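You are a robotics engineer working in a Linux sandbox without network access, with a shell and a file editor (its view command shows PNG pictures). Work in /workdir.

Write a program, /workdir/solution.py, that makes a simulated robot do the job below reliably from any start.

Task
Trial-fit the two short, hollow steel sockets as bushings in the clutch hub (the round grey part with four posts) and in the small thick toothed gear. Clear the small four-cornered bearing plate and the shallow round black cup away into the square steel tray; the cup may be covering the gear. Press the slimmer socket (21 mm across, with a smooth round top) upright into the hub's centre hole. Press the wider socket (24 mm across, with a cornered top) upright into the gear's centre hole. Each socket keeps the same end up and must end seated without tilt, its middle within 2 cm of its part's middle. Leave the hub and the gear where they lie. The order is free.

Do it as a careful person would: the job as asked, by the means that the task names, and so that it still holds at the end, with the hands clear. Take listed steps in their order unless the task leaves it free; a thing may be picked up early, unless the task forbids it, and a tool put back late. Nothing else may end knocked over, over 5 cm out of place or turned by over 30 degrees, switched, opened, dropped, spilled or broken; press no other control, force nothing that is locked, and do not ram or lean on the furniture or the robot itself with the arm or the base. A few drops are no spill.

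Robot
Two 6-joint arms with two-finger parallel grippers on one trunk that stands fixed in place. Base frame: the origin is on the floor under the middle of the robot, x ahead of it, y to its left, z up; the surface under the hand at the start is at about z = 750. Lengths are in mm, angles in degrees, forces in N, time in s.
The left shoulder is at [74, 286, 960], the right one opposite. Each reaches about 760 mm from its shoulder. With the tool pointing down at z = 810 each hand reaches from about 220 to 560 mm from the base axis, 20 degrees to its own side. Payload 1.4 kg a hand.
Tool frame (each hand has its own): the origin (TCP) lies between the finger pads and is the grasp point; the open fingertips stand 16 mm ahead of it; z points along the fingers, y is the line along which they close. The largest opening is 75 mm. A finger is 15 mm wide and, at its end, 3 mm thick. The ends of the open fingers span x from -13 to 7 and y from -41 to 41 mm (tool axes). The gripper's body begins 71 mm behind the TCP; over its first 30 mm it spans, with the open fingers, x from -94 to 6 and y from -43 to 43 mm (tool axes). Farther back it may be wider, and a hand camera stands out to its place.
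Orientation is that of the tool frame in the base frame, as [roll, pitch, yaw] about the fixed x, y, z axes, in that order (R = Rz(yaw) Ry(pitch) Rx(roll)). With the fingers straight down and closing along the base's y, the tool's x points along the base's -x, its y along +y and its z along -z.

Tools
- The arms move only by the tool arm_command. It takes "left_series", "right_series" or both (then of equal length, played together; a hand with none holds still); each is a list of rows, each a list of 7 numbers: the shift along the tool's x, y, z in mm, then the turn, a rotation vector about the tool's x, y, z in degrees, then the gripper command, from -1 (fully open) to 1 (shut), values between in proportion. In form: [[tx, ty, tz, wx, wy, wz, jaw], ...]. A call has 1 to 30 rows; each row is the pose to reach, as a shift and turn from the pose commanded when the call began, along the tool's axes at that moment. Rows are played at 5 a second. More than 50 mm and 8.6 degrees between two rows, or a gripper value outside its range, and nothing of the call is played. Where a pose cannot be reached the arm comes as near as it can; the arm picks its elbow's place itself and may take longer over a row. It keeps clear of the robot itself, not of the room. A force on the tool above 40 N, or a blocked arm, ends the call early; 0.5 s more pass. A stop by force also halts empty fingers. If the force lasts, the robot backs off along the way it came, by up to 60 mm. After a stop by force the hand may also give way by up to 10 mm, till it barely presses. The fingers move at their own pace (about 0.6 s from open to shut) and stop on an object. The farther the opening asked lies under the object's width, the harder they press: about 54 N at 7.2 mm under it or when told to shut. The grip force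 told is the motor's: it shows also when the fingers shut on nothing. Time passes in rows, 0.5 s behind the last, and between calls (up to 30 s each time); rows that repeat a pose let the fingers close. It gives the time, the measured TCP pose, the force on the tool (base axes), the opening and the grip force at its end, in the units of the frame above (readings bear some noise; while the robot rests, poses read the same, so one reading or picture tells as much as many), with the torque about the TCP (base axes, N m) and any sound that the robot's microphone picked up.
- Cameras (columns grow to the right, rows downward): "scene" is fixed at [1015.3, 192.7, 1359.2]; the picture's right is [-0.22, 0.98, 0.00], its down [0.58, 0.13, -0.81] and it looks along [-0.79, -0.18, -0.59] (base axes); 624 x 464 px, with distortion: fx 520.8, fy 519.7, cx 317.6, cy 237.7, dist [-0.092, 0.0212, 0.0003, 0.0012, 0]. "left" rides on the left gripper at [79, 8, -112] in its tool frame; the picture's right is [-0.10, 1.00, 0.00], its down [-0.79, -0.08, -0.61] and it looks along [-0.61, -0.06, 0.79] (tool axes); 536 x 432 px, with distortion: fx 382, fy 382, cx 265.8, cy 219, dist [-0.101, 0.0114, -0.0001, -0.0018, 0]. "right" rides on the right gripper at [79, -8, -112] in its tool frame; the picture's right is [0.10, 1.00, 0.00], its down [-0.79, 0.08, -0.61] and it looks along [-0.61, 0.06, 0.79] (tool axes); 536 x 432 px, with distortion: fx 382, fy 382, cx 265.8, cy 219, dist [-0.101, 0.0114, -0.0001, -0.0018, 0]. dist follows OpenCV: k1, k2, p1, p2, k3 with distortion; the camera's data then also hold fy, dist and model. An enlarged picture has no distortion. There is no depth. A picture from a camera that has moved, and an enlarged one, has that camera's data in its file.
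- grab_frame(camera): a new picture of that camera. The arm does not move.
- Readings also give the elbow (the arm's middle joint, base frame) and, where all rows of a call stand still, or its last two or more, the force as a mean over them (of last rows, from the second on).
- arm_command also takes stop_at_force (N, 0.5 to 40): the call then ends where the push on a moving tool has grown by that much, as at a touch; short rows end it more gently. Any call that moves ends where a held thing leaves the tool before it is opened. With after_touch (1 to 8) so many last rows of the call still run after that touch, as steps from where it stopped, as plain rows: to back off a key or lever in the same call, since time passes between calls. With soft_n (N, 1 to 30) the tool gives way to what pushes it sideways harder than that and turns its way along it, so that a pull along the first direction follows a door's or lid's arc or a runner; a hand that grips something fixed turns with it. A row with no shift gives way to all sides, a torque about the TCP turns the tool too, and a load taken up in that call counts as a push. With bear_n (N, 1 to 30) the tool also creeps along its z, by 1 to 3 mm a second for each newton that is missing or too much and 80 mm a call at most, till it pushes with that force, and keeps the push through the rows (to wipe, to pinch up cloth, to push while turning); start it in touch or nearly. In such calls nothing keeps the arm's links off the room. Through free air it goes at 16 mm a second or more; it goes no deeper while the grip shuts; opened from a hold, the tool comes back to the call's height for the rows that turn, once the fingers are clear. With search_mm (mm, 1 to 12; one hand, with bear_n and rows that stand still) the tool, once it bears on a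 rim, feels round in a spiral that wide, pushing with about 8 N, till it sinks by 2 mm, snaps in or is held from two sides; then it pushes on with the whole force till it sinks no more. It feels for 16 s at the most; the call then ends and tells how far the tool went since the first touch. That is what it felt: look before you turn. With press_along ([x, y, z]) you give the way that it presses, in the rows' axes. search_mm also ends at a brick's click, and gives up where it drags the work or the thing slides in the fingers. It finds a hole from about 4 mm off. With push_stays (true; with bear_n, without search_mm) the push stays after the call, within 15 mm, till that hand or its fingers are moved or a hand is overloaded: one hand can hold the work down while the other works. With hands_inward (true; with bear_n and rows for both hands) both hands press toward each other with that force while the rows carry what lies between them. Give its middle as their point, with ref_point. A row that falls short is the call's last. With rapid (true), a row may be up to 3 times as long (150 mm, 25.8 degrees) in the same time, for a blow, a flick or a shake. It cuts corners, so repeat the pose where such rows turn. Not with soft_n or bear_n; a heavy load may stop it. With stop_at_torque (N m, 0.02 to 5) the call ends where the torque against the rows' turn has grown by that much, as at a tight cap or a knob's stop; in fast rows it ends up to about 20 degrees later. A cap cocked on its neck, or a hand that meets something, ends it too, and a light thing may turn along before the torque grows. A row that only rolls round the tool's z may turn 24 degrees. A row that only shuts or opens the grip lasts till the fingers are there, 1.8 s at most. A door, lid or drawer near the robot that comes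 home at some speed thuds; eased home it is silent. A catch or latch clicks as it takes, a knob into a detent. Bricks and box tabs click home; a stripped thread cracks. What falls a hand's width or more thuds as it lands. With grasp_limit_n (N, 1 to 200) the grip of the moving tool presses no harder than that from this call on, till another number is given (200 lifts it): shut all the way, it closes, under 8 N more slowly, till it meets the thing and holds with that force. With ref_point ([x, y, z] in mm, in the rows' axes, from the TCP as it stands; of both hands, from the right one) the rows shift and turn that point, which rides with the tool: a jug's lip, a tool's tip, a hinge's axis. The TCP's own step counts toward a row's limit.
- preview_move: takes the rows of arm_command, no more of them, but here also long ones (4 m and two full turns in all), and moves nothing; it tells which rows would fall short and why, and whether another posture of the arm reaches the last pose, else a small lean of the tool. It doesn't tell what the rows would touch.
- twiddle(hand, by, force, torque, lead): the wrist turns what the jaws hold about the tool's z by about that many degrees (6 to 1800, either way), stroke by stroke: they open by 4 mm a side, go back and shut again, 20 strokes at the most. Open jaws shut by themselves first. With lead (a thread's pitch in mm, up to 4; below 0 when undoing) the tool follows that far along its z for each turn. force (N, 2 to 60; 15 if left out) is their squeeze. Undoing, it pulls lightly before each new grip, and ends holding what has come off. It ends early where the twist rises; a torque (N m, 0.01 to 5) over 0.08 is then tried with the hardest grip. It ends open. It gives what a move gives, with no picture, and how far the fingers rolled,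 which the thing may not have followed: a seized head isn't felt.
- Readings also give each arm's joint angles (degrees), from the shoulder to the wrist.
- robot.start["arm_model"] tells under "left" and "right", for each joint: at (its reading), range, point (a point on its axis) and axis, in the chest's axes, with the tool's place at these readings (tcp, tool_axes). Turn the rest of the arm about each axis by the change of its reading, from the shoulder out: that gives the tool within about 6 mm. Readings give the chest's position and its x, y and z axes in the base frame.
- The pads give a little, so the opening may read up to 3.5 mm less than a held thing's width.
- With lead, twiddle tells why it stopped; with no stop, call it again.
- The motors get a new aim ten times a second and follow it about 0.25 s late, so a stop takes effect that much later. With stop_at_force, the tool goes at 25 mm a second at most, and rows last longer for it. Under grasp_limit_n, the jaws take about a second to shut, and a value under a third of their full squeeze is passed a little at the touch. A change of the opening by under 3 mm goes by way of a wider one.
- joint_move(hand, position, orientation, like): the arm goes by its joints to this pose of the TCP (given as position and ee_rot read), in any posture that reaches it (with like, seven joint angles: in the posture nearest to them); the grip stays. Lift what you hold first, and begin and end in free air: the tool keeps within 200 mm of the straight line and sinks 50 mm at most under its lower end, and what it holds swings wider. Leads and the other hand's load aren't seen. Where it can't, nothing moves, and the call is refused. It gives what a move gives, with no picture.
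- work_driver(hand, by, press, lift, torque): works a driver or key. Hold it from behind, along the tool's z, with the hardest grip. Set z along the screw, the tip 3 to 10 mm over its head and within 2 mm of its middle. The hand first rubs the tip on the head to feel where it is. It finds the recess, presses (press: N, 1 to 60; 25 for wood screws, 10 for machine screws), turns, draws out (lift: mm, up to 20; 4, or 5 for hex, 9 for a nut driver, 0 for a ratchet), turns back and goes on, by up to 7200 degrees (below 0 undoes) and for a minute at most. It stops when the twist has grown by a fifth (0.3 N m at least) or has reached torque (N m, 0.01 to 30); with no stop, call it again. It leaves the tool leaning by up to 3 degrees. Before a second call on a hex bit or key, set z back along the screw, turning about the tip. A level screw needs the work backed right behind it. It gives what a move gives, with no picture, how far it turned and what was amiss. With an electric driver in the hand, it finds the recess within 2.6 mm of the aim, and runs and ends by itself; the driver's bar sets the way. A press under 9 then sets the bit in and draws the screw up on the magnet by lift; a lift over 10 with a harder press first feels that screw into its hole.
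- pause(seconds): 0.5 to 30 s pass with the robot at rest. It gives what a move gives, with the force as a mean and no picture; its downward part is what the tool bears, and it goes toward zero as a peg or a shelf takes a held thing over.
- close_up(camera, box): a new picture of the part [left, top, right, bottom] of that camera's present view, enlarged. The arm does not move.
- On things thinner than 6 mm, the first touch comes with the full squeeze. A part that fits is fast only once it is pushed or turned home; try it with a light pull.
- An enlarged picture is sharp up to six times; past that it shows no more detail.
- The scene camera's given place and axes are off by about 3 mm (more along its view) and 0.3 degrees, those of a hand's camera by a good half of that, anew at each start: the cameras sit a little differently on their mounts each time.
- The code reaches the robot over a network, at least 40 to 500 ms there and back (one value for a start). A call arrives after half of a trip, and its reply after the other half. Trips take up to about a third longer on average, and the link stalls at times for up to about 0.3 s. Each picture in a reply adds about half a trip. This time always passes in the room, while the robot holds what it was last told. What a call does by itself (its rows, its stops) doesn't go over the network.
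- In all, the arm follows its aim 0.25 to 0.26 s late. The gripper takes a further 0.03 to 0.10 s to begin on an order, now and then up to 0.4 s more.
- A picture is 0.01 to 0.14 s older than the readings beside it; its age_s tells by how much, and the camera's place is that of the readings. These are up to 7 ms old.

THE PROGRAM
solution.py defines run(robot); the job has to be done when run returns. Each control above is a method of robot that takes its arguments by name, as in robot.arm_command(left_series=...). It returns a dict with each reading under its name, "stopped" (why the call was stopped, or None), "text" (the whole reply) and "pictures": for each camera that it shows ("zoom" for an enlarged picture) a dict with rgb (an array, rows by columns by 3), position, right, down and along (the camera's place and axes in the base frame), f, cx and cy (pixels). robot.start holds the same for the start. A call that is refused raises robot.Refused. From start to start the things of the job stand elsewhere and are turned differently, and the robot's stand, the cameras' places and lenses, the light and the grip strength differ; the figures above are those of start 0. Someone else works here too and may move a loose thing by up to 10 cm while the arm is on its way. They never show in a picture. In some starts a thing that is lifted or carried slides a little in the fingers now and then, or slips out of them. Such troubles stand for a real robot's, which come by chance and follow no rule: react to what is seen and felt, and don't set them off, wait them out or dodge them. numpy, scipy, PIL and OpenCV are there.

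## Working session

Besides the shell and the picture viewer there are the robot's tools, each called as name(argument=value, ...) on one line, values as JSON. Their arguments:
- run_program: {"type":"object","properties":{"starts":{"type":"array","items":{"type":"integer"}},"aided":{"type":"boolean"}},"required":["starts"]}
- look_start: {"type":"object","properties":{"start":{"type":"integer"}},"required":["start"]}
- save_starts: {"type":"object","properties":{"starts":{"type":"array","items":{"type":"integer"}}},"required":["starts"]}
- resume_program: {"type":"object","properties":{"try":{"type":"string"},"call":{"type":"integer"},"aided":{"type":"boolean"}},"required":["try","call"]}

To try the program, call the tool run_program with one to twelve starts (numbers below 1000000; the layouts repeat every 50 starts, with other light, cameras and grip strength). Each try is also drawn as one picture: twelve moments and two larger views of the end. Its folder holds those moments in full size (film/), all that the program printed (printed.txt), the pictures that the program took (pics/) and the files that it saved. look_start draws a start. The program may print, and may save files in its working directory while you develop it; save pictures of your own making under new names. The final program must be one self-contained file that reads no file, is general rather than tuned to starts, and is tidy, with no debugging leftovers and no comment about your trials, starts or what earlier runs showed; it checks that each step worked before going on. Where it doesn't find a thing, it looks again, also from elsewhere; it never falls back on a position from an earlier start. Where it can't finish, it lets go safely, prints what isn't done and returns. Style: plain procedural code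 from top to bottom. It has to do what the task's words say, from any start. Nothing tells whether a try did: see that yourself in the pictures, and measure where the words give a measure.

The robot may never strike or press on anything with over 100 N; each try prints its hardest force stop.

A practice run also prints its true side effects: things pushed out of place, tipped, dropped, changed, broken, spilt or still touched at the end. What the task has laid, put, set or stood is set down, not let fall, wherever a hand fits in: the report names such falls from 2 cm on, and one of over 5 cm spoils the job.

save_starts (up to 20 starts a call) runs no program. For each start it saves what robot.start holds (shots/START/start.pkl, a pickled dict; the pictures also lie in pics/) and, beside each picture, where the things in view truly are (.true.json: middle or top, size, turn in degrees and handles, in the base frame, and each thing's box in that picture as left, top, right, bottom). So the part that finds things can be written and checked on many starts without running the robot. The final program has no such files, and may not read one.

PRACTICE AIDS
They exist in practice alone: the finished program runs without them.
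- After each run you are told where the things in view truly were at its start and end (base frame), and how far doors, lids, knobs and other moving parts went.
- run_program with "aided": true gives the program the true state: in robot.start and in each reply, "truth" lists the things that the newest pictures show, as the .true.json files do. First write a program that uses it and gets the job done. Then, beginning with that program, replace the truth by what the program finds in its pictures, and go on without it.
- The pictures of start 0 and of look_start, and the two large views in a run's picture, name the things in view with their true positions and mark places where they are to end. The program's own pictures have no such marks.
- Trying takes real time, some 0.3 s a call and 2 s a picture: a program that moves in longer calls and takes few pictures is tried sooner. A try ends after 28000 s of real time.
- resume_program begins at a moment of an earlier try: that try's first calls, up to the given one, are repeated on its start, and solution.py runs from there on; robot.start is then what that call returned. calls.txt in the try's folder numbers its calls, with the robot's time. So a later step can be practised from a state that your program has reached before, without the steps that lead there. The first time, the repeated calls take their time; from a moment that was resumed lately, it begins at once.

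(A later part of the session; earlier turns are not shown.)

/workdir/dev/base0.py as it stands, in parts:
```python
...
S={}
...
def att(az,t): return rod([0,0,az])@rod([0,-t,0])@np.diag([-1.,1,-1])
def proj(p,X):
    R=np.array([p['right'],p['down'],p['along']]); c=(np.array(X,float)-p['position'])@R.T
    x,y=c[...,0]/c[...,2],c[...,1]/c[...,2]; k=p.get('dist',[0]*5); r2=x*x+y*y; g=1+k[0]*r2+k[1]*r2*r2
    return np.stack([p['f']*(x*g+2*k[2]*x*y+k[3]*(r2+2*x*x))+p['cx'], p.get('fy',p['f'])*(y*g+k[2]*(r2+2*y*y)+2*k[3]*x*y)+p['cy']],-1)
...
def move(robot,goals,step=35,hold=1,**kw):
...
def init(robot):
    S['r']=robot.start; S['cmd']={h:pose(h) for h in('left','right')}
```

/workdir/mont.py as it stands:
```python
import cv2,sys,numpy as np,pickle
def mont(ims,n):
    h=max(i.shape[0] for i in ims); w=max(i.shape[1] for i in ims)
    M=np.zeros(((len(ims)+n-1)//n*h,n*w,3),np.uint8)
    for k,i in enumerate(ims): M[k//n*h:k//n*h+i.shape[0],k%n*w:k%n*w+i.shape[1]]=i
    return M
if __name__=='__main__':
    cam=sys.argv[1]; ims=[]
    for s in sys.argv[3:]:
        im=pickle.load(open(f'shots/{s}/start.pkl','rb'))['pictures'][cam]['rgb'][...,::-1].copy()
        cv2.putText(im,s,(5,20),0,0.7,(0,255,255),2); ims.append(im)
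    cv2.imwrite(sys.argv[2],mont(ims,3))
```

View /workdir/v/a.png

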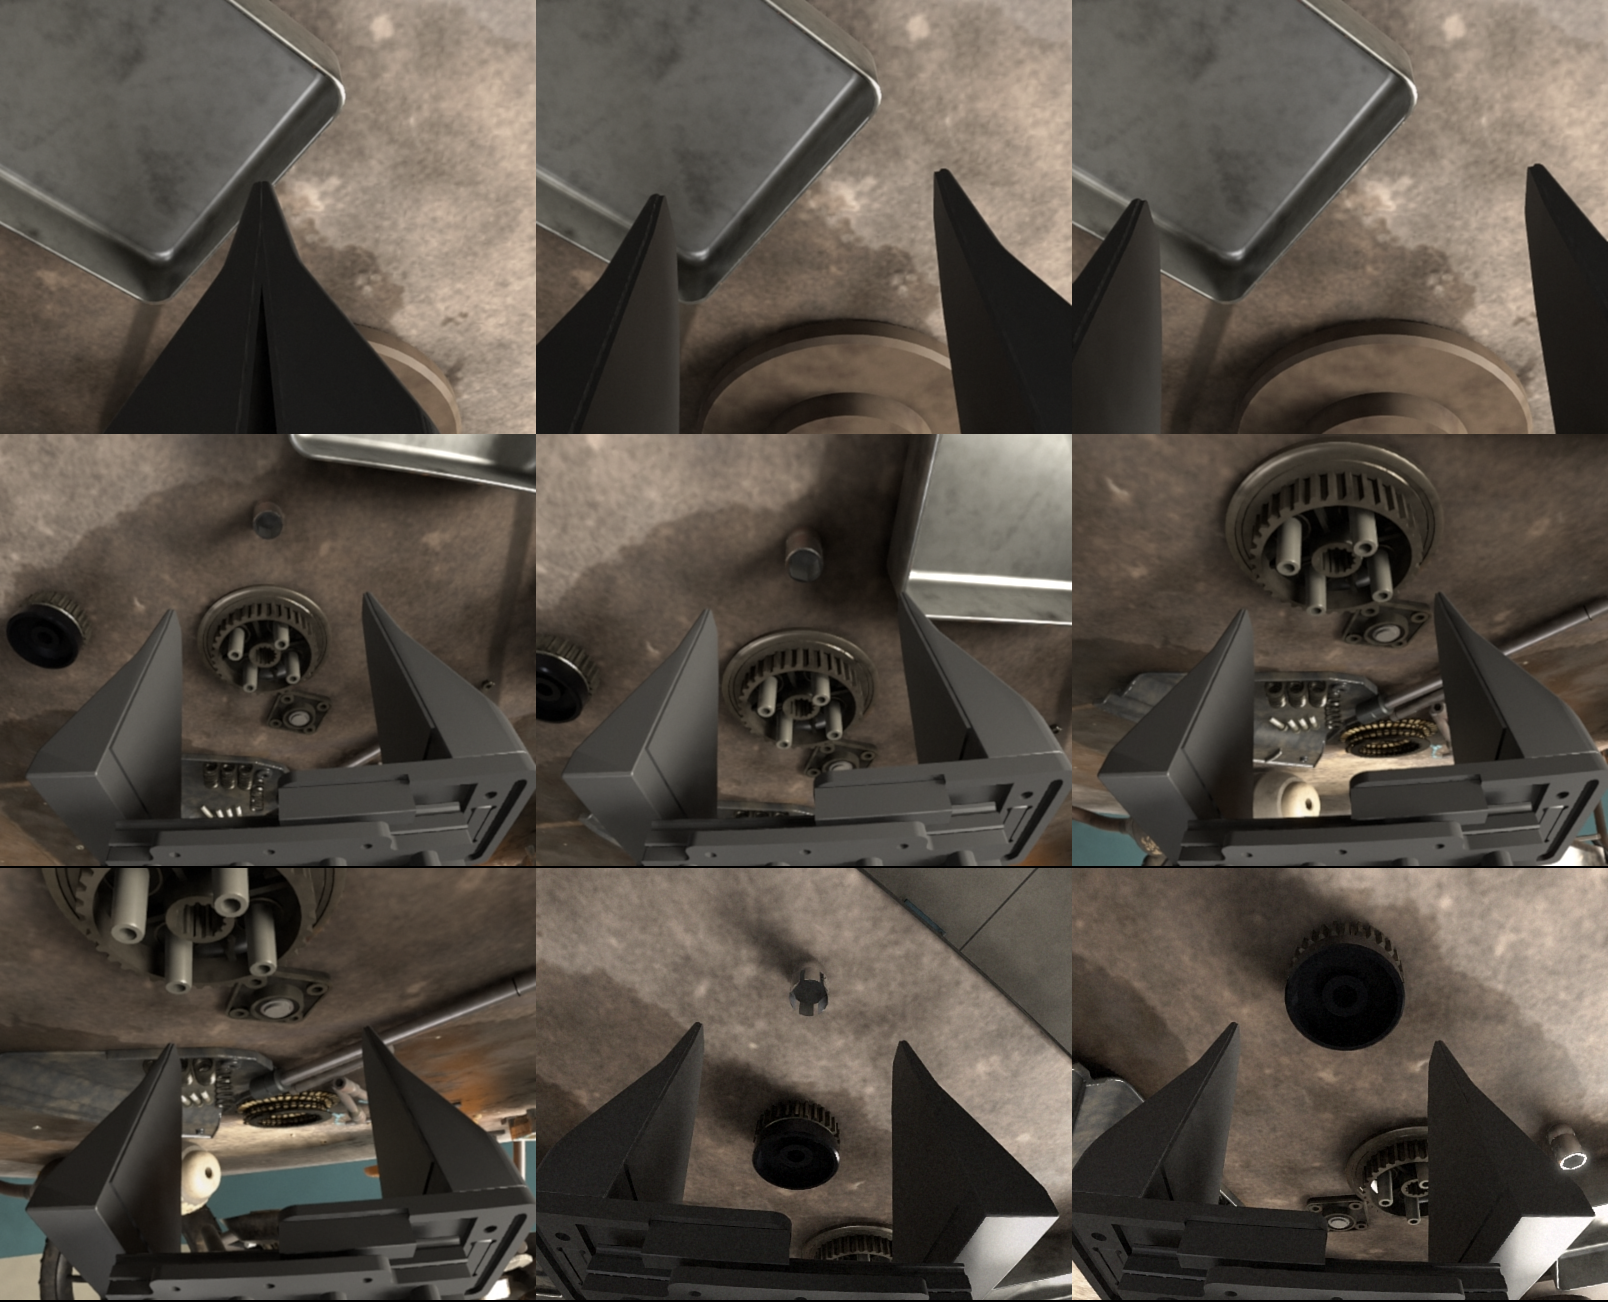

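```bash
cd /workdir; cat > dev/vis0.py <<'E'
import numpy as np, cv2, pickle, time
from scipy.spatial.transform import Rotation
from scipy.optimize import least_squares
np.set_printoptions(precision=2,suppress=True,linewidth=200)
TABLE=750.
def rod(v): return cv2.Rodrigues(np.radians(np.asarray(v,float)))[0]
def rotvec(R): return np.degrees(cv2.Rodrigues(R)[0].ravel())
def view_of(p):
    u,_,vt=np.linalg.svd(np.array([p['right'],p['down'],p['along']],float).T)
    rgb=np.asarray(p['rgb'],np.float32)
    return dict(rgb=rgb,grey=rgb.mean(2),pos=np.array(p['position'],float),rot=u@vt,f=np.array([p['f'],p.get('fy',p['f'])]),c=np.array([p['cx'],p['cy']]),dist=np.array(p.get('dist',[0]*5),float))
def project(v,X):
    c=(np.asarray(X,float)-v['pos'])@v['rot']; z=np.maximum(c[...,2],1)
    x,y=np.clip(c[...,0]/z,-1.5,1.5),np.clip(c[...,1]/z,-1.5,1.5); k=v['dist']; r2=x*x+y*y; g=1+k[0]*r2+k[1]*r2*r2
    return np.stack([x*g+2*k[2]*x*y+k[3]*(r2+2*x*x), y*g+k[2]*(r2+2*y*y)+2*k[3]*x*y],-1)*v['f']+v['c']
def rays(v,px):
    K=np.array([[v['f'][0],0,v['c'][0]],[0,v['f'][1],v['c'][1]],[0,0,1]])
    n=cv2.undistortPoints(np.asarray(px,float).reshape(-1,1,2),K,v['dist']).reshape(-1,2)
    return np.c_[n,np.ones(len(n))]@v['rot'].T
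def onplane(v,px,z):
    d=rays(v,px); return v['pos']+d*((z-v['pos'][2])/d[:,2:])
def flatten(v,img,corner,shape,z,res):
    X=np.empty((*shape,3)); X[...,0]=corner[0]+res*np.arange(shape[0])[:,None]; X[...,1]=corner[1]+res*np.arange(shape[1]); X[...,2]=z
    px=project(v,X).astype(np.float32); h,w=img.shape[:2]
    ok=(px[...,0]>2)&(px[...,0]<w-3)&(px[...,1]>2)&(px[...,1]<h-3)
    return cv2.remap(img,px,None,cv2.INTER_LINEAR,borderMode=cv2.BORDER_REPLICATE),ok
MAP0=np.array([50.,-750]); RES=0.75; MSH=(1200,1900)
def grain(flat,ok):
    L=np.log(flat+12); w=ok.astype(np.float32)
    b=lambda a,s: cv2.GaussianBlur(a,(0,0),s/RES)
    d=b(L*w,0.9)/(b(w,0.9)+1e-6)-b(L*w,4)/(b(w,4)+1e-6)
    return (np.tanh(d/0.05)*w).astype(np.float32)
def mosaic(tiles):
    acc=np.zeros(MSH,np.float32); n=np.zeros(MSH,np.float32); raw=acc.copy()
    for v in tiles:
        h,w=v['grey'].shape; c=onplane(v,[[0,0],[w,0],[0,h],[w,h]],TABLE)[:,:2]
        a=np.clip((c.min(0)-MAP0)/RES,0,MSH).astype(int); b=np.clip((c.max(0)-MAP0)/RES,0,MSH).astype(int)
        if (b-a).min()<20: continue
        f,ok=flatten(v,v['grey'],MAP0+a*RES,b-a,TABLE,RES)
        acc[a[0]:b[0],a[1]:b[1]]+=grain(f,ok); n[a[0]:b[0],a[1]:b[1]]+=ok; raw[a[0]:b[0],a[1]:b[1]]+=f*ok
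    return acc/np.maximum(n,1),raw/np.maximum(n,1)
def matches(v,G,search,half=18,stride=20,dbg=None):
    hgt=v['pos'][2]-TABLE
    mid=onplane(v,[[v['c'][0],100]],TABLE)[0,:2]; span=min(1.2*hgt+80,300)
    a=np.clip((mid-span-MAP0)/RES,search,np.array(MSH)-search).astype(int); b=np.clip((mid+span-MAP0)/RES,search,np.array(MSH)-search).astype(int)
    f,ok=flatten(v,cv2.GaussianBlur(v['grey'],(0,0),0.7),MAP0+a*RES,b-a,TABLE,RES)
    g=grain(f,ok); out=[]
    for i in range(half,g.shape[0]-half,stride):
        for j in range(half,g.shape[1]-half,stride):
            if not ok[i-half:i+half+1,j-half:j+half+1].all(): continue
            I,J=i+a[0],j+a[1]; s=half+search
            m=cv2.matchTemplate(G[I-s:I+s+1,J-s:J+s+1],g[i-half:i+half+1,j-half:j+half+1],cv2.TM_CCOEFF_NORMED)
            _,best,_,(q,p)=cv2.minMaxLoc(m)
            if best<0.5 or min(p,q)==0 or max(p,q)==2*search: continue
            dp=0.5*(m[p+1,q]-m[p-1,q])/(2*best-m[p+1,q]-m[p-1,q]+1e-6); dq=0.5*(m[p,q+1]-m[p,q-1])/(2*best-m[p,q+1]-m[p,q-1]+1e-6)
            out.append([I,J,I+p+dp-search,J+q+dq-search,best])
    out=np.array(out).reshape(-1,5); z=np.full((len(out),1),TABLE)
    if dbg is not None: dbg.append((g,G[a[0]:b[0],a[1]:b[1]],out,a))
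    return project(v,np.c_[MAP0+out[:,:2]*RES,z]),np.c_[MAP0+out[:,2:4]*RES,z],out[:,4]
def register(v,G,searches=(60,8,4),dbg=None):
    v=dict(v)
    K=np.array([[v['f'][0],0,v['c'][0]],[0,v['f'][1],v['c'][1]],[0,0,1]])
    for s in searches:
        px,X,q=matches(v,G,s,stride=24 if s>10 else 14,dbg=dbg)
        if len(px)<10: return None
        ok,rv,tv,inl=cv2.solvePnPRansac(X,px,K,v['dist'],reprojectionError=3 if s>10 else 1.2,iterationsCount=500,flags=cv2.SOLVEPNP_SQPNP)
        if not ok: return None
        inl=inl.ravel(); rv,tv=cv2.solvePnPRefineLM(X[inl],px[inl],K,v['dist'],rv,tv)
        R=cv2.Rodrigues(rv)[0]; v['rot']=R.T; v['pos']=-R.T@tv.ravel()
        v['n']=len(inl); v['tot']=len(px); v['rms']=np.sqrt(((project(v,X[inl])-px[inl])**2).mean()); v['q']=q[inl].mean()
    return v
E
cat > t1.py <<'E'
import sys; sys.path.insert(0,'dev')
from vis0 import *
from mont import mont
D=pickle.load(open(sys.argv[1]+'/data.pkl','rb'))
t=time.time(); G,raw=mosaic([view_of(p) for p in D['tiles']]); print(time.time()-t)
cv2.imwrite('v/a.png',np.clip(raw*1.3,0,255))
ims=[]
for H in D['hand']:
    v=view_of(H['p']); t=time.time(); dbg=[]; w=register(v,G,dbg=dbg)
    if w is None: print(H['h'],H['n'],'fail'); continue
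    p=np.array(H['r'][H['h']+'_position']); dR=w['rot']@v['rot'].T
    tcp=w['pos']+dR@(p-v['pos'])
    print(H['h'],H['n'][:10],p,'dtcp',tcp-p,'drot',rotvec(dR),'incam',rotvec(v['rot'].T@w['rot']),w['n'],w['tot'],'%.2f %.2f t%.2f'%(w['rms'],w['q'],time.time()-t))
E
python3 t1.py runs/005_start5; python3 t1.py runs/005_start1
```

```text
0.41999268531799316
left jaw fail
left jaw fail
left jaw [ 319.7  349.6 1010.7] dtcp [55.94 13.34  4.51] drot [-3.48  9.92 -3.02] incam [10.17 -3.96  0.74] 9 37 0.23 0.70 t1.26
right jaw [ 318.8 -348.4 1011.4] dtcp [-2.94 -1.67 -6.81] drot [-1.27 -4.45 -0.82] incam [-4.54 -1.2   0.08] 31 825 0.32 0.80 t1.36
right jaw [ 318.8 -348.8 1011.5] dtcp [ 9.29 -0.37  5.34] drot [-1.35 -1.53 -1.12] incam [-1.64 -1.65  0.13] 52 796 0.38 0.82 t1.56
right jaw [ 318.8 -348.9 1011.5] dtcp [ 9.52 -0.84  3.06] drot [-1.4  -1.73 -0.95] incam [-1.84 -1.57 -0.03] 41 89 0.19 0.72 t1.70
right socket21 [ 370.  -201.7  886.8] dtcp [ 1.14 -2.03 -2.18] drot [ 0.58 -4.66 -0.48] incam [-4.51 -1.32 -0.42] 19 439 0.31 0.76 t1.10
right socket21 [ 375.1 -199.5  830.3] dtcp [5.22 3.41 3.2 ] drot [-1.25 -2.46 -2.08] incam [-1.77 -2.94  0.32] 15 202 0.39 0.72 t1.05
right socket24 [ 225.6 -447.5  884.3] dtcp [ 0.29  5.57 -5.12] drot [-5.47 -3.27 -2.3 ] incam [-5.84 -3.43  0.3 ] 13 41 0.32 0.71 t1.07
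right socket24 [ 227.5 -449.5  829.1] dtcp [ 4.9  -9.62  1.28] drot [ 0.78 -0.26 -0.37] incam [0.24 0.39 0.78] 12 29 0.35 0.65 t0.81
right clutch hub [ 414.8 -285.7  887. ] dtcp [ 6.58 -1.05  0.36] drot [-0.71 -2.58 -0.8 ] incam [-2.47 -1.31 -0.02] 27 479 0.11 0.87 t1.12
right clutch hub [ 416.8 -285.4  830.3] dtcp [ 6.16 -1.26  0.37] drot [-0.69 -2.88 -0.68] incam [-2.77 -1.24 -0.13] 19 297 0.06 0.87 t0.99
right oil spinne [ 252.  -332.2  883.9] dtcp [ 3.78 -2.2  -1.47] drot [-1.19 -3.51 -0.75] incam [-3.59 -1.19  0.03] 27 352 0.35 0.85 t1.18
right oil spinne [ 249.8 -332.   827.4] dtcp [132.82  -8.13   3.15] drot [ 2.03 74.61  0.39] incam [74.55 -2.42 -2.64] 14 26 0.27 0.78 t0.89
right clutch lif [ 472.9 -374.6  887.8] dtcp [ 5.26 -0.28 -0.49] drot [-0.99 -2.71 -0.53] incam [-2.78 -0.94 -0.05] 25 197 0.24 0.82 t1.49
right clutch lif [ 475.  -374.9  830.3] dtcp [ 7.88 -0.55  1.1 ] drot [-1.   -1.52 -0.54] incam [-1.6  -1.03 -0.11] 17 231 0.26 0.83 t0.89
0.2755923271179199
left jaw [ 317.6  348.8 1008.6] dtcp [-1.08 -5.18  9.29] drot [-0.26 -0.24 -1.13] incam [-0.22 -0.92  0.73] 30 798 0.11 0.84 t1.32
left jaw [ 317.8  348.4 1008.6] dtcp [-2.95 -4.37  7.68] drot [-0.32 -0.58 -1.06] incam [-0.55 -0.94  0.62] 38 397 0.20 0.82 t1.58
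left jaw [ 317.8  348.3 1008.6] dtcp [-4.53 -4.83  7.48] drot [-0.31 -0.83 -0.97] incam [-0.8  -0.89  0.54] 45 723 0.23 0.81 t1.32
left socket21 [462.9 133.7 889.5] dtcp [ 1.51 -9.46  7.4 ] drot [ 1.09  1.79 -1.03] incam [ 2.1  -0.52  0.9 ] 46 181 0.39 0.82 t1.03
left socket21 [465.3 133.6 832.2] dtcp [-1.82 -9.2   6.63] drot [ 1.43  1.77 -0.52] incam [2.24 0.03 0.68] 12 106 0.17 0.77 t0.90
left clutch hub [520.2  98.6 869.8] dtcp [ 322.67 -182.15   -1.79] drot [ 53.11 100.29  -1.29] incam [113.37  -5.08   1.27] 35 53 0.50 0.69 t1.79
left clutch hub fail
left clutch lif [557.1 103.7 857.8] dtcp [ 297.32 -157.53  -32.16] drot [ 53.46 109.53  -1.61] incam [121.64  -7.56   2.31] 26 47 0.48 0.69 t1.30
left clutch lifter plate fail
right jaw [ 320.5 -350.6 1010.5] dtcp [-7.93 -8.99  0.47] drot [-1.62 -0.32 -1.52] incam [-0.45 -2.18  0.22] 26 291 0.15 0.89 t1.38
right jaw [ 320.7 -350.9 1010.5] dtcp [  1.84 -14.33   3.21] drot [-0.72  1.49 -1.01] incam [ 1.42 -1.28  0.29] 48 676 0.22 0.85 t1.34
right jaw [ 320.7 -351.  1010.5] dtcp [ -2.29 -10.48   0.61] drot [-1.17  0.68 -1.35] incam [ 0.58 -1.8   0.31] 49 701 0.14 0.83 t1.33
right socket24 [ 361.  -117.8  885.8] dtcp [ -2.21 -10.57   0.02] drot [-2.04 -0.8  -1.46] incam [ 0.56 -2.57 -0.16] 18 576 0.14 0.86 t0.98
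right socket24 [ 365.5 -114.6  829.1] dtcp [-1.94 -9.25  0.38] drot [-2.22 -0.58 -1.36] incam [ 0.84 -2.52 -0.26] 16 295 0.25 0.86 t0.87
right oil spinne [453.4 -62.9 888.3] dtcp [-1.54 -7.4  -1.77] drot [-2.37 -0.6  -1.65] incam [ 0.94 -2.79 -0.3 ] 33 46 0.33 0.73 t1.20
right oil spinne [458.  -60.2 831.2] dtcp [-1.67 -8.79 -1.62] drot [-2.17 -0.52 -1.53] incam [ 0.87 -2.55 -0.25] 19 239 0.23 0.84 t1.10[ WARN:0@0.685] global loadsave.cpp:1063 imwrite_ Unsupported depth image for selected encoder is fallbacked to CV_8U.
[ WARN:0@0.504] global loadsave.cpp:1063 imwrite_ Unsupported depth image for selected encoder is fallbacked to CV_8U.
```

```bash
cd /workdir; python3 - <<'E'
s=open('dev/vis0.py').read()
i=s.index('def register')
s=s[:i]+'''def shifted(v,x):
    return dict(v,pos=v['pos']+x[:3],rot=rod(x[3:])@v['rot'])
def register(v0,G,searches=(60,6,3),dbg=None):
    x=np.zeros(6); v=v0
    for s in searches:
        px,X,q=matches(v,G,s,stride=26 if s>10 else 16,dbg=dbg)
        if len(px)<10: return None
        if s>10:
            H,inl=cv2.findHomography(onplane(v,px,TABLE)[:,:2],X[:,:2],cv2.RANSAC,2.0)
            inl=inl.ravel()>0; px,X,q=px[inl],X[inl],q[inl]
        fun=lambda x: np.r_[(project(shifted(v0,x),X)-px).ravel(),x/[100,100,100,30,30,30]]
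        x=least_squares(fun,x,loss='soft_l1',f_scale=0.5).x
        r=least_squares(fun,x,loss='cauchy',f_scale=0.25); x=r.x
        v=shifted(v0,x); e=np.linalg.norm(project(v,X)-px,axis=1); inl=e<0.8
        v['n']=inl.sum(); v['tot']=len(px); v['rms']=np.median(e); v['q']=q[inl].mean()
    return v
'''
open('dev/vis0.py','w').write(s)
E
sed -i "s/np.clip(raw\*1.3,0,255)/np.clip(raw*1.3,0,255).astype(np.uint8)/" t1.py
python3 t1.py runs/005_start5; python3 t1.py runs/005_start1
```

```text
0.5060362815856934
left jaw [ 320.3  349.7 1010.6] dtcp [ 5.31 -0.42  1.09] drot [-1.1   2.75 -0.38] incam [ 2.83 -0.92 -0.25] 148 171 0.16 0.82 t0.99
left jaw [ 319.8  349.5 1010.7] dtcp [ 4.87 -0.5   0.91] drot [-1.1   2.69 -0.31] incam [ 2.76 -0.89 -0.3 ] 100 113 0.15 0.82 t0.97
left jaw [ 319.7  349.6 1010.7] dtcp [ 5.84 -2.46  1.67] drot [-0.78  2.71 -0.39] incam [ 2.76 -0.68 -0.04] 79 89 0.20 0.83 t1.05
right jaw [ 318.8 -348.4 1011.4] dtcp [ 5.5  -3.42  0.81] drot [-1.13 -2.5  -0.6 ] incam [-2.59 -1.08 -0.1 ] 492 624 0.23 0.85 t1.07
right jaw [ 318.8 -348.8 1011.5] dtcp [ 5.58 -3.58  0.83] drot [-1.13 -2.49 -0.65] incam [-2.57 -1.12 -0.06] 478 600 0.23 0.85 t1.06
right jaw [ 318.8 -348.9 1011.5] dtcp [ 5.49 -3.39  0.71] drot [-1.13 -2.49 -0.59] incam [-2.58 -1.09 -0.11] 509 628 0.20 0.85 t1.04
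right socket21 [ 370.  -201.7  886.8] dtcp [6.39 0.75 0.45] drot [-0.4  -2.8  -0.71] incam [-2.41 -1.59 -0.34] 254 306 0.20 0.83 t0.79
right socket21 [ 375.1 -199.5  830.3] dtcp [6.47 0.57 0.78] drot [-0.4  -2.84 -0.75] incam [-2.45 -1.63 -0.34] 158 196 0.20 0.84 t0.67
right socket24 [ 225.6 -447.5  884.3] dtcp [ 4.03 -6.47 -0.89] drot [-1.47 -1.32 -0.56] incam [-1.93 -0.68  0.2 ] 272 385 0.52 0.84 t0.73
right socket24 [ 227.5 -449.5  829.1] dtcp [ 3.57 -6.75 -0.5 ] drot [-1.18 -1.23 -0.74] incam [-1.68 -0.66  0.44] 138 244 0.71 0.83 t0.63
right clutch hub [ 414.8 -285.7  887. ] dtcp [ 6.09 -1.33  0.53] drot [-0.69 -2.65 -0.7 ] incam [-2.54 -1.23 -0.09] 320 362 0.18 0.84 t0.82
right clutch hub [ 416.8 -285.4  830.3] dtcp [ 6.37 -1.19  0.99] drot [-0.71 -2.6  -0.7 ] incam [-2.49 -1.24 -0.1 ] 177 212 0.21 0.85 t0.68
right oil spinne [ 252.  -332.2  883.9] dtcp [ 5.92 -2.99  0.32] drot [-1.07 -2.57 -0.42] incam [-2.64 -0.95 -0.2 ] 346 394 0.16 0.86 t0.74
right oil spinne [ 249.8 -332.   827.4] dtcp [ 5.94 -2.78  0.4 ] drot [-1.08 -2.58 -0.44] incam [-2.66 -0.97 -0.2 ] 217 240 0.17 0.84 t0.63
right clutch lif [ 472.9 -374.6  887.8] dtcp [ 6.52 -0.46 -0.06] drot [-1.07 -2.4  -0.39] incam [-2.47 -0.94 -0.23] 380 473 0.24 0.84 t0.79
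right clutch lif [ 475.  -374.9  830.3] dtcp [ 6.62 -0.61  0.16] drot [-1.06 -2.33 -0.42] incam [-2.41 -0.95 -0.21] 223 273 0.27 0.82 t0.67
0.37842822074890137
left jaw [ 317.6  348.8 1008.6] dtcp [-7.22 -5.62  4.4 ] drot [-0.18 -1.52 -1.13] incam [-1.49 -0.93  0.72] 491 659 0.20 0.86 t1.01
left jaw [ 317.8  348.4 1008.6] dtcp [-7.29 -5.    4.47] drot [-0.23 -1.49 -1.03] incam [-1.46 -0.9   0.61] 359 524 0.28 0.85 t1.05
left jaw [ 317.8  348.3 1008.6] dtcp [-7.29 -4.85  4.49] drot [-0.26 -1.5  -1.04] incam [-1.47 -0.93  0.6 ] 364 526 0.23 0.86 t1.05
left socket21 [462.9 133.7 889.5] dtcp [-4.92 -6.32  4.29] drot [-0.36 -1.03 -0.81] incam [-1.08 -0.38  0.73] 372 412 0.17 0.86 t0.77
left socket21 [465.3 133.6 832.2] dtcp [-5.31 -6.72  3.74] drot [-0.32 -0.98 -0.84] incam [-1.01 -0.39  0.76] 160 201 0.23 0.81 t0.71
left clutch hub [520.2  98.6 869.8] dtcp [-6.95 -5.35  3.52] drot [ 0.18 -0.92 -0.81] incam [-0.75 -0.38  0.91] 354 375 0.15 0.85 t0.81
left clutch hub [539.3  89.6 825. ] dtcp [-6.66 -4.92  3.84] drot [ 0.19 -0.97 -0.81] incam [-0.79 -0.38  0.94] 225 239 0.19 0.84 t0.57
left clutch lif [557.1 103.7 857.8] dtcp [-8.62 -6.85  3.  ] drot [ 0.43 -0.95 -1.  ] incam [-0.71 -0.67  1.07] 303 319 0.14 0.83 t0.68
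left clutch lif [588.6  92.3 819.6] dtcp [-8.39 -6.77  3.17] drot [ 0.46 -0.96 -1.  ] incam [-0.71 -0.67  1.09] 180 202 0.21 0.82 t0.45
right jaw [ 320.5 -350.6 1010.5] dtcp [ -1.91 -11.89   1.46] drot [-1.07  0.73 -1.3 ] incam [ 0.64 -1.69  0.34] 438 480 0.12 0.87 t1.04
right jaw [ 320.7 -350.9 1010.5] dtcp [ -2.1  -11.54   1.53] drot [-1.1   0.8  -1.25] incam [ 0.7  -1.68  0.28] 465 505 0.13 0.86 t1.00
right jaw [ 320.7 -351.  1010.5] dtcp [ -2.11 -11.25   1.54] drot [-1.12  0.79 -1.23] incam [ 0.69 -1.69  0.25] 480 522 0.14 0.86 t1.01
right socket24 [ 361.  -117.8  885.8] dtcp [ -1.54 -10.48   0.56] drot [-2.16 -0.5  -1.39] incam [ 0.87 -2.46 -0.15] 410 440 0.25 0.86 t0.75
right socket24 [ 365.5 -114.6  829.1] dtcp [-1.97 -9.59  0.76] drot [-2.16 -0.5  -1.29] incam [ 0.87 -2.4  -0.25] 193 218 0.24 0.87 t0.66
right oil spinne [453.4 -62.9 888.3] dtcp [-1.44 -9.1  -0.37] drot [-2.07 -0.29 -1.37] incam [ 1.   -2.28 -0.22] 371 391 0.21 0.83 t0.80
right oil spinne [458.  -60.2 831.2] dtcp [-1.69 -9.42 -0.53] drot [-2.13 -0.24 -1.38] incam [ 1.08 -2.3  -0.24] 227 247 0.20 0.83 t0.64
```

```bash
cd /workdir; cat > t2.py <<'E'
import sys,json; sys.path.insert(0,'dev')
from vis0 import *
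from mont import mont
from scipy.ndimage import maximum_filter
from scipy.optimize import minimize
def load(f):
    p=json.load(open(f+'.json')); p['rgb']=cv2.imread(f+'.png')[...,::-1]; return view_of(p)
def grad(v):
    L=cv2.GaussianBlur(np.log(v['grey']+12),(0,0),0.8)
    v['g']=np.dstack([cv2.Scharr(L,-1,1,0),cv2.Scharr(L,-1,0,1)])/32
def acc(v,c,rs,zs):
    a=np.radians(np.arange(0,360,3)); X=np.zeros((len(zs),len(rs),len(a),3))
    X[...,0]=c[0]+rs[:,None]*np.cos(a); X[...,1]=c[1]+rs[:,None]*np.sin(a); X[...,2]=TABLE+zs[:,None,None]
    px=project(v,X); t=np.roll(px,1,2)-np.roll(px,-1,2); t/=np.linalg.norm(t,axis=-1,keepdims=True)
    g=cv2.remap(v['g'],px.reshape(-1,len(a),2).astype(np.float32),None,cv2.INTER_LINEAR).reshape(px.shape)
    gt=(g*t).sum(-1); m=(g*g).sum(-1)
    return ((m-2*gt**2)/np.sqrt(m+0.02**2)/np.sqrt(np.sqrt(m)+0.02)).mean(-1)
for f,c,rmax,zmax in[('001',(600,-31),20,16),('004',(429,-39),58,35),('005',(410,-160),31,33),('003',(286,-55),13,31),('006',(291,-195),13,31)]:
    v=load('runs/004_start0/pics/%s_zoom'%f); grad(v)
    rs=np.arange(3,rmax,0.2); zs=np.arange(-6,zmax+6,0.4)
    c=np.array(c,float); d=v['pos'][:2]-c; d/=np.linalg.norm(d); n=np.array([-d[1],d[0]])
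    best=max(np.arange(-6,6,0.25),key=lambda s:(np.maximum(acc(v,c+n*s,rs[::2],zs),0)**4).sum())
    A=acc(v,c+n*best,rs,zs); pk=np.argwhere((A==maximum_filter(A,5))&(A>0.2*A.max()))
    print(f,best,[(round(float(rs[j]),1),round(float(zs[i]),1),round(float(A[i,j]),2)) for i,j in sorted(pk,key=lambda k:-A[tuple(k)])[:14]])
E
python3 t2.py
cat > t3.py <<'E'
import sys,json; sys.path.insert(0,'dev')
exec(open('t2.py').read().split('for f,c')[0])
for run in('runs/005_start1','runs/005_start5'):
  D=pickle.load(open(run+'/data.pkl','rb')); G,raw=mosaic([view_of(p) for p in D['tiles']])
  T={}
  for t in D['truth']:
    n=t['name']
    if n=='socket': n+=str(int(t['size'][0]))
    T[n]=t
  for n,rmax,zmax,r0,z0 in[('clutch lifter plate',20,16,15,10),('clutch hub',58,35,12.7,22),('oil spinner cup',31,33,27,29),('socket21',13,31,9.2,27)]:
    vs=[view_of(D['close'][n])]+[register(view_of(H['p']),G) for H in D['hand'] if H['n']==n]
    for v in vs: grad(v)
    c=np.array(T[n]['centre'][:2]); g=np.arange(-10,10,0.5)
    c=max((c+[i,j] for i in g for j in g),key=lambda c:(np.maximum(acc(vs[0],c,np.arange(5,min(rmax,30),0.4),np.array([z0])),0)**2).sum())
    rs=np.arange(3,rmax,0.2); zs=np.arange(-1,zmax,0.3)
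    tot=lambda c:np.cbrt(np.prod([np.maximum(acc(v,c,rs,zs),0) for v in vs],0))
    c=minimize(lambda c:-(tot(c)**4).sum(),c,method='Nelder-Mead',options=dict(initial_simplex=[c,c+[.5,0],c+[0,.5]],xatol=0.05,fatol=1)).x
    A=tot(c); pk=np.argwhere((A==maximum_filter(A,5))&(A>0.3*A.max()))
    print(n,c,[(round(float(rs[j]),1),round(float(zs[i]),1),round(float(A[i,j]),2)) for i,j in sorted(pk,key=lambda k:-A[tuple(k)])[:10]])
E
python3 t3.py
```

```text
001 2.75 [(9.4, 18.8, 0.57), (13.2, 18.8, 0.53), (15.4, 18.8, 0.49), (7.4, 21.6, 0.35), (14.4, 17.2, 0.33), (8.6, 20.0, 0.33), (14.4, 20.4, 0.31), (7.8, 19.2, 0.28), (11.4, 21.6, 0.28), (12.0, 20.8, 0.27), (11.4, 16.0, 0.27), (12.4, 14.8, 0.26), (15.4, 11.2, 0.26), (8.2, 15.6, 0.23)]
004 3.0 [(36.8, 28.0, 0.49), (12.4, 25.2, 0.45), (55.0, 12.0, 0.26), (50.8, 13.2, 0.24), (46.8, 12.4, 0.24), (47.6, 12.0, 0.24), (50.0, 14.8, 0.22), (50.8, 11.2, 0.22), (52.2, 8.8, 0.19), (38.2, 29.6, 0.18), (51.2, 8.0, 0.18), (50.6, 7.2, 0.17), (54.0, 5.2, 0.17), (10.4, 27.2, 0.17)]
005 4.0 [(5.8, 29.6, 0.5), (27.8, 35.2, 0.44), (10.8, 29.6, 0.42), (24.4, 36.0, 0.36), (26.6, 36.4, 0.34), (25.6, 37.2, 0.34), (26.4, 22.4, 0.3), (27.4, 24.0, 0.27), (8.4, 27.2, 0.25), (23.8, 38.8, 0.23), (24.0, 18.8, 0.22), (10.8, 7.2, 0.21), (25.4, 35.2, 0.21), (21.6, 16.8, 0.2)]
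003 3.5 [(7.2, 35.2, 0.32), (8.2, 34.4, 0.28), (9.2, 33.6, 0.22), (7.2, 32.0, 0.13), (9.0, 8.0, 0.13), (3.6, 32.0, 0.1), (8.6, 6.0, 0.09), (3.4, 3.2, 0.09), (6.8, 4.8, 0.09), (9.2, 22.4, 0.08), (4.6, 2.4, 0.08), (10.8, 8.0, 0.08), (9.0, 17.2, 0.07), (9.4, 20.4, 0.07)]
006 3.5 [(3.8, 26.8, 0.22), (5.4, 25.6, 0.15), (9.8, 34.0, 0.14), (9.0, 35.2, 0.13), (7.0, 36.4, 0.13), (6.0, 18.0, 0.12), (8.4, 8.0, 0.11), (3.6, 25.2, 0.11), (6.8, 6.4, 0.1), (4.4, 30.0, 0.09), (8.0, 16.4, 0.09), (4.4, 3.6, 0.08), (5.2, 5.2, 0.08), (3.6, 4.0, 0.08)]
clutch lifter plate [648.48  61.42] [(9.8, 11.0, 0.52), (7.0, 13.1, 0.35), (13.4, 11.0, 0.34), (15.6, 10.7, 0.28), (8.0, 11.9, 0.26), (8.2, 9.8, 0.2), (7.6, 9.2, 0.19), (8.8, 14.3, 0.17), (16.6, 5.9, 0.16)]Traceback (most recent call last):
  File "/workdir/t3.py", line 17, in <module>
    c=minimize(lambda c:-(tot(c)**4).sum(),c,method='Nelder-Mead',options=dict(initial_simplex=[c,c+[.5,0],c+[0,.5]],xatol=0.05,fatol=1)).x
      ~~~~~~~~^^^^^^^^^^^^^^^^^^^^^^^^^^^^^^^^^^^^^^^^^^^^^^^^^^^^^^^^^^^^^^^^^^^^^^^^^^^^^^^^^^^^^^^^^^^^^^^^^^^^^^^^^^^^^^^^^^^^^^^^^^^
    res = _minimize_neldermead(fun, x0, args, callback, bounds=bounds,
                               **options)
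    fsim[k] = func(sim[k])
              ~~~~^^^^^^^^
    fx = function(np.copy(x), *(wrapper_args + args))
  File "/workdir/t3.py", line 17, in <lambda>
    c=minimize(lambda c:-(tot(c)**4).sum(),c,method='Nelder-Mead',options=dict(initial_simplex=[c,c+[.5,0],c+[0,.5]],xatol=0.05,fatol=1)).x
                          ~~~^^^
  File "/workdir/t3.py", line 16, in <lambda>
    tot=lambda c:np.cbrt(np.prod([np.maximum(acc(v,c,rs,zs),0) for v in vs],0))
                                             ~~~^^^^^^^^^^^
  File "<string>", line 15, in acc
cv2.error: OpenCV(4.12.0) /io/opencv/modules/imgproc/src/imgwarp.cpp:1713: error: (-215:Assertion failed) dst.cols < SHRT_MAX && dst.rows < SHRT_MAX && src.cols < SHRT_MAX && src.rows < SHRT_MAX in function 'remap'
```

```bash
cd /workdir; sed -i "s/('clutch hub',58,35,12.7,22)/('clutch hub',58,26,12.7,19)/" t3.py; python3 t3.py 2>&1 | tail -9
```

```text
clutch lifter plate [648.48  61.42] [(9.8, 11.0, 0.52), (7.0, 13.1, 0.35), (13.4, 11.0, 0.34), (15.6, 10.7, 0.28), (8.0, 11.9, 0.26), (8.2, 9.8, 0.2), (7.6, 9.2, 0.19), (8.8, 14.3, 0.17), (16.6, 5.9, 0.16)]
clutch hub [557.81  72.26] [(12.6, 18.5, 0.44), (37.2, 21.5, 0.42), (8.4, 18.5, 0.29), (51.4, 6.5, 0.22), (55.8, 5.0, 0.21), (12.4, 21.8, 0.21), (48.2, 5.3, 0.19), (10.0, 20.6, 0.19), (50.6, 9.5, 0.18), (50.2, 11.3, 0.18)]
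oil spinner cup [458.   -68.94] [(28.0, 27.8, 0.5), (27.0, 29.3, 0.46), (11.2, 22.4, 0.43), (24.4, 29.3, 0.37), (6.0, 22.4, 0.35), (25.4, 32.9, 0.31), (12.4, 18.8, 0.2), (9.4, 15.5, 0.18), (24.0, 15.2, 0.16), (24.4, 14.0, 0.15)]
socket21 [461.62 126.24] [(8.6, 28.4, 0.33), (9.0, 25.1, 0.29), (9.8, 13.1, 0.16), (7.0, 23.9, 0.14), (6.0, 21.2, 0.14), (9.2, 7.7, 0.14)]
clutch lifter plate [ 481.42 -373.52] [(9.6, 10.1, 0.62), (13.4, 10.1, 0.49), (15.6, 10.1, 0.45), (8.8, 12.8, 0.41), (14.6, 7.1, 0.38), (7.8, 14.6, 0.37), (14.4, 13.1, 0.35), (11.6, 5.3, 0.35), (11.4, 14.9, 0.35), (12.6, 2.9, 0.32)]
clutch hub [ 422.07 -283.77] [(12.6, 17.6, 0.55), (37.2, 20.6, 0.53), (51.4, 5.6, 0.3), (47.0, 4.1, 0.29), (48.2, 4.7, 0.28), (49.0, 11.0, 0.28), (10.4, 23.0, 0.27), (55.6, 4.7, 0.27), (50.8, 2.9, 0.26), (47.6, 2.0, 0.26)]
oil spinner cup [ 255.21 -331.12] [(27.8, 27.8, 0.51), (24.4, 28.7, 0.36), (10.8, 22.1, 0.36), (6.0, 22.4, 0.33), (25.6, 25.7, 0.28), (12.4, 17.6, 0.27), (25.6, 32.9, 0.23), (28.2, 19.7, 0.2), (24.6, 16.7, 0.2), (11.6, 13.7, 0.2)]
socket21 [ 380.88 -196.9 ] [(8.0, 27.5, 0.24), (9.2, 24.5, 0.19), (7.2, 21.2, 0.12), (5.8, 16.7, 0.11), (12.0, 16.1, 0.08)]
```

```bash
cd /workdir; cat dev/base0.py - > solution.py <<'E'
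def run(robot):
    import sys
    sys.stdout=open('log.txt','w')
    init(robot); D={'start':robot.start,'ramp':[]}
    sc=robot.start['pictures']['scene']
    move(robot,{'left':(np.array([320,350,1010.]),att(10,0),-1)})
    move(robot,{'left':(np.array([130,570,1010.]),att(70,0),-1)})
    D['side']=[]
    p=np.array([380,-120,950.]); d=sc['position']-p; d/=np.linalg.norm(d); az=np.degrees(np.arctan2(d[1],d[0])); el=np.degrees(np.arcsin(d[2]))
    for R in (att(az,0),att(az,-el*0.3),att(az,el),att(az,el)@rod([0,0,-90])):
        move(robot,{'right':(p,R,-1)})
        cx,cy=proj(sc,p+R@[0,0,-60])
        a=robot.close_up(camera='scene',box=[cx-120,max(0,cy-90),cx+120,cy+90])['pictures']['zoom']
        cx,cy=proj(sc,p+R@[0,0,-10])
        b=robot.close_up(camera='scene',box=[cx-50,max(0,cy-37),cx+50,cy+37])['pictures']['zoom']
        D['side'].append((S['r'],a,b))
    for p,R in((np.array([380,-120,850.]),att(30,0)),(np.array([560,-20,850.]),att(30,28))):
        move(robot,{'right':(p,R,-1)})
        for ax in range(3):
            for k in list(range(2,13,2))+list(range(10,-13,-2))+list(range(-10,1,2)):
                q=p+rod([0,0,30])[:,ax]*k
                move(robot,{'right':(q,R,-1)},hold=0)
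                D['ramp'].append((q,R,S['r'],robot.grab_frame(camera='right')['pictures']['right'] if k%4==0 else None))
    move(robot,{'right':(np.array([320,-350,1010.]),att(-10,0),-1)})
    move(robot,{'right':(np.array([130,-570,1010.]),att(-70,0),-1)})
    D['tiles']=[]
    for i in range(4):
        for j in range(2,4):
            x=i*(624-178)/3; y=j*(464-132)/3
            D['tiles'].append(robot.close_up(camera='scene',box=[x,y,x+178,y+132])['pictures']['zoom'])
    pickle.dump(D,open('data.pkl','wb')); sys.stdout.flush()
E
```

```text
(no output)
```

run_program(starts=[0], aided=true)

```text
start 0: the program ran to its end; ended at 144 s after 242 calls; force stops 0; side effects: none; picture: runs/006_start0/film.png
truly, at the start (base frame, mm): clutch lifter plate middle [600.0, -31.0, 756.0], turned -90.0 degrees; steel soaking tray middle [378.0, 172.0, 770.0], turned 34.0 degrees; socket middle [286.0, -55.0, 764.0], turned -41.0 degrees; clutch hub middle [429.0, -39.0, 766.0], turned 176.0 degrees; oil spinner cup middle [410.0, -160.0, 772.0], turned -90.0 degrees; socket middle [291.0, -195.0, 764.0], turned 52.0 degrees; primary drive gear middle [410.0, -160.0, 757.0], turned -90.0 degrees; wire brush middle [315.0, -520.0, 770.0], turned 88.0 degrees; used clutch spring middle [638.0, -157.0, 762.0], turned -123.0 degrees; used clutch spring middle [648.0, -141.0, 762.0], turned -123.0 degrees; used clutch spring middle [658.0, -125.0, 762.0], turned -123.0 degrees; blue plastic scraper middle [424.0, -494.0, 761.0], turned 85.0 degrees; low round stool middle [616.0, 303.0, 833.0], turned -90.0 degrees
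truly, at the end (base frame, mm): clutch lifter plate middle [600.0, -31.0, 756.0], turned -90.0 degrees; steel soaking tray middle [378.0, 172.0, 770.0], turned 34.0 degrees; socket middle [286.0, -55.0, 764.0], turned -41.0 degrees; clutch hub middle [429.0, -39.0, 766.0], turned 176.0 degrees; oil spinner cup middle [410.0, -160.0, 772.0], turned -90.0 degrees; socket middle [291.0, -195.0, 764.0], turned 52.0 degrees; primary drive gear middle [410.0, -160.0, 757.0], turned -90.0 degrees; wire brush middle [315.0, -520.0, 770.0], turned 88.0 degrees; oily grey rag middle [340.0, -800.0, 758.0], its own corners [[401.0, -723.0, 751.0], [435.0, -812.0, 751.0], [311.0, -906.0, 751.0], [251.0, -789.0, 749.0]], 72% lying open; blue plastic scraper middle [424.0, -494.0, 761.0], turned 85.0 degrees
```

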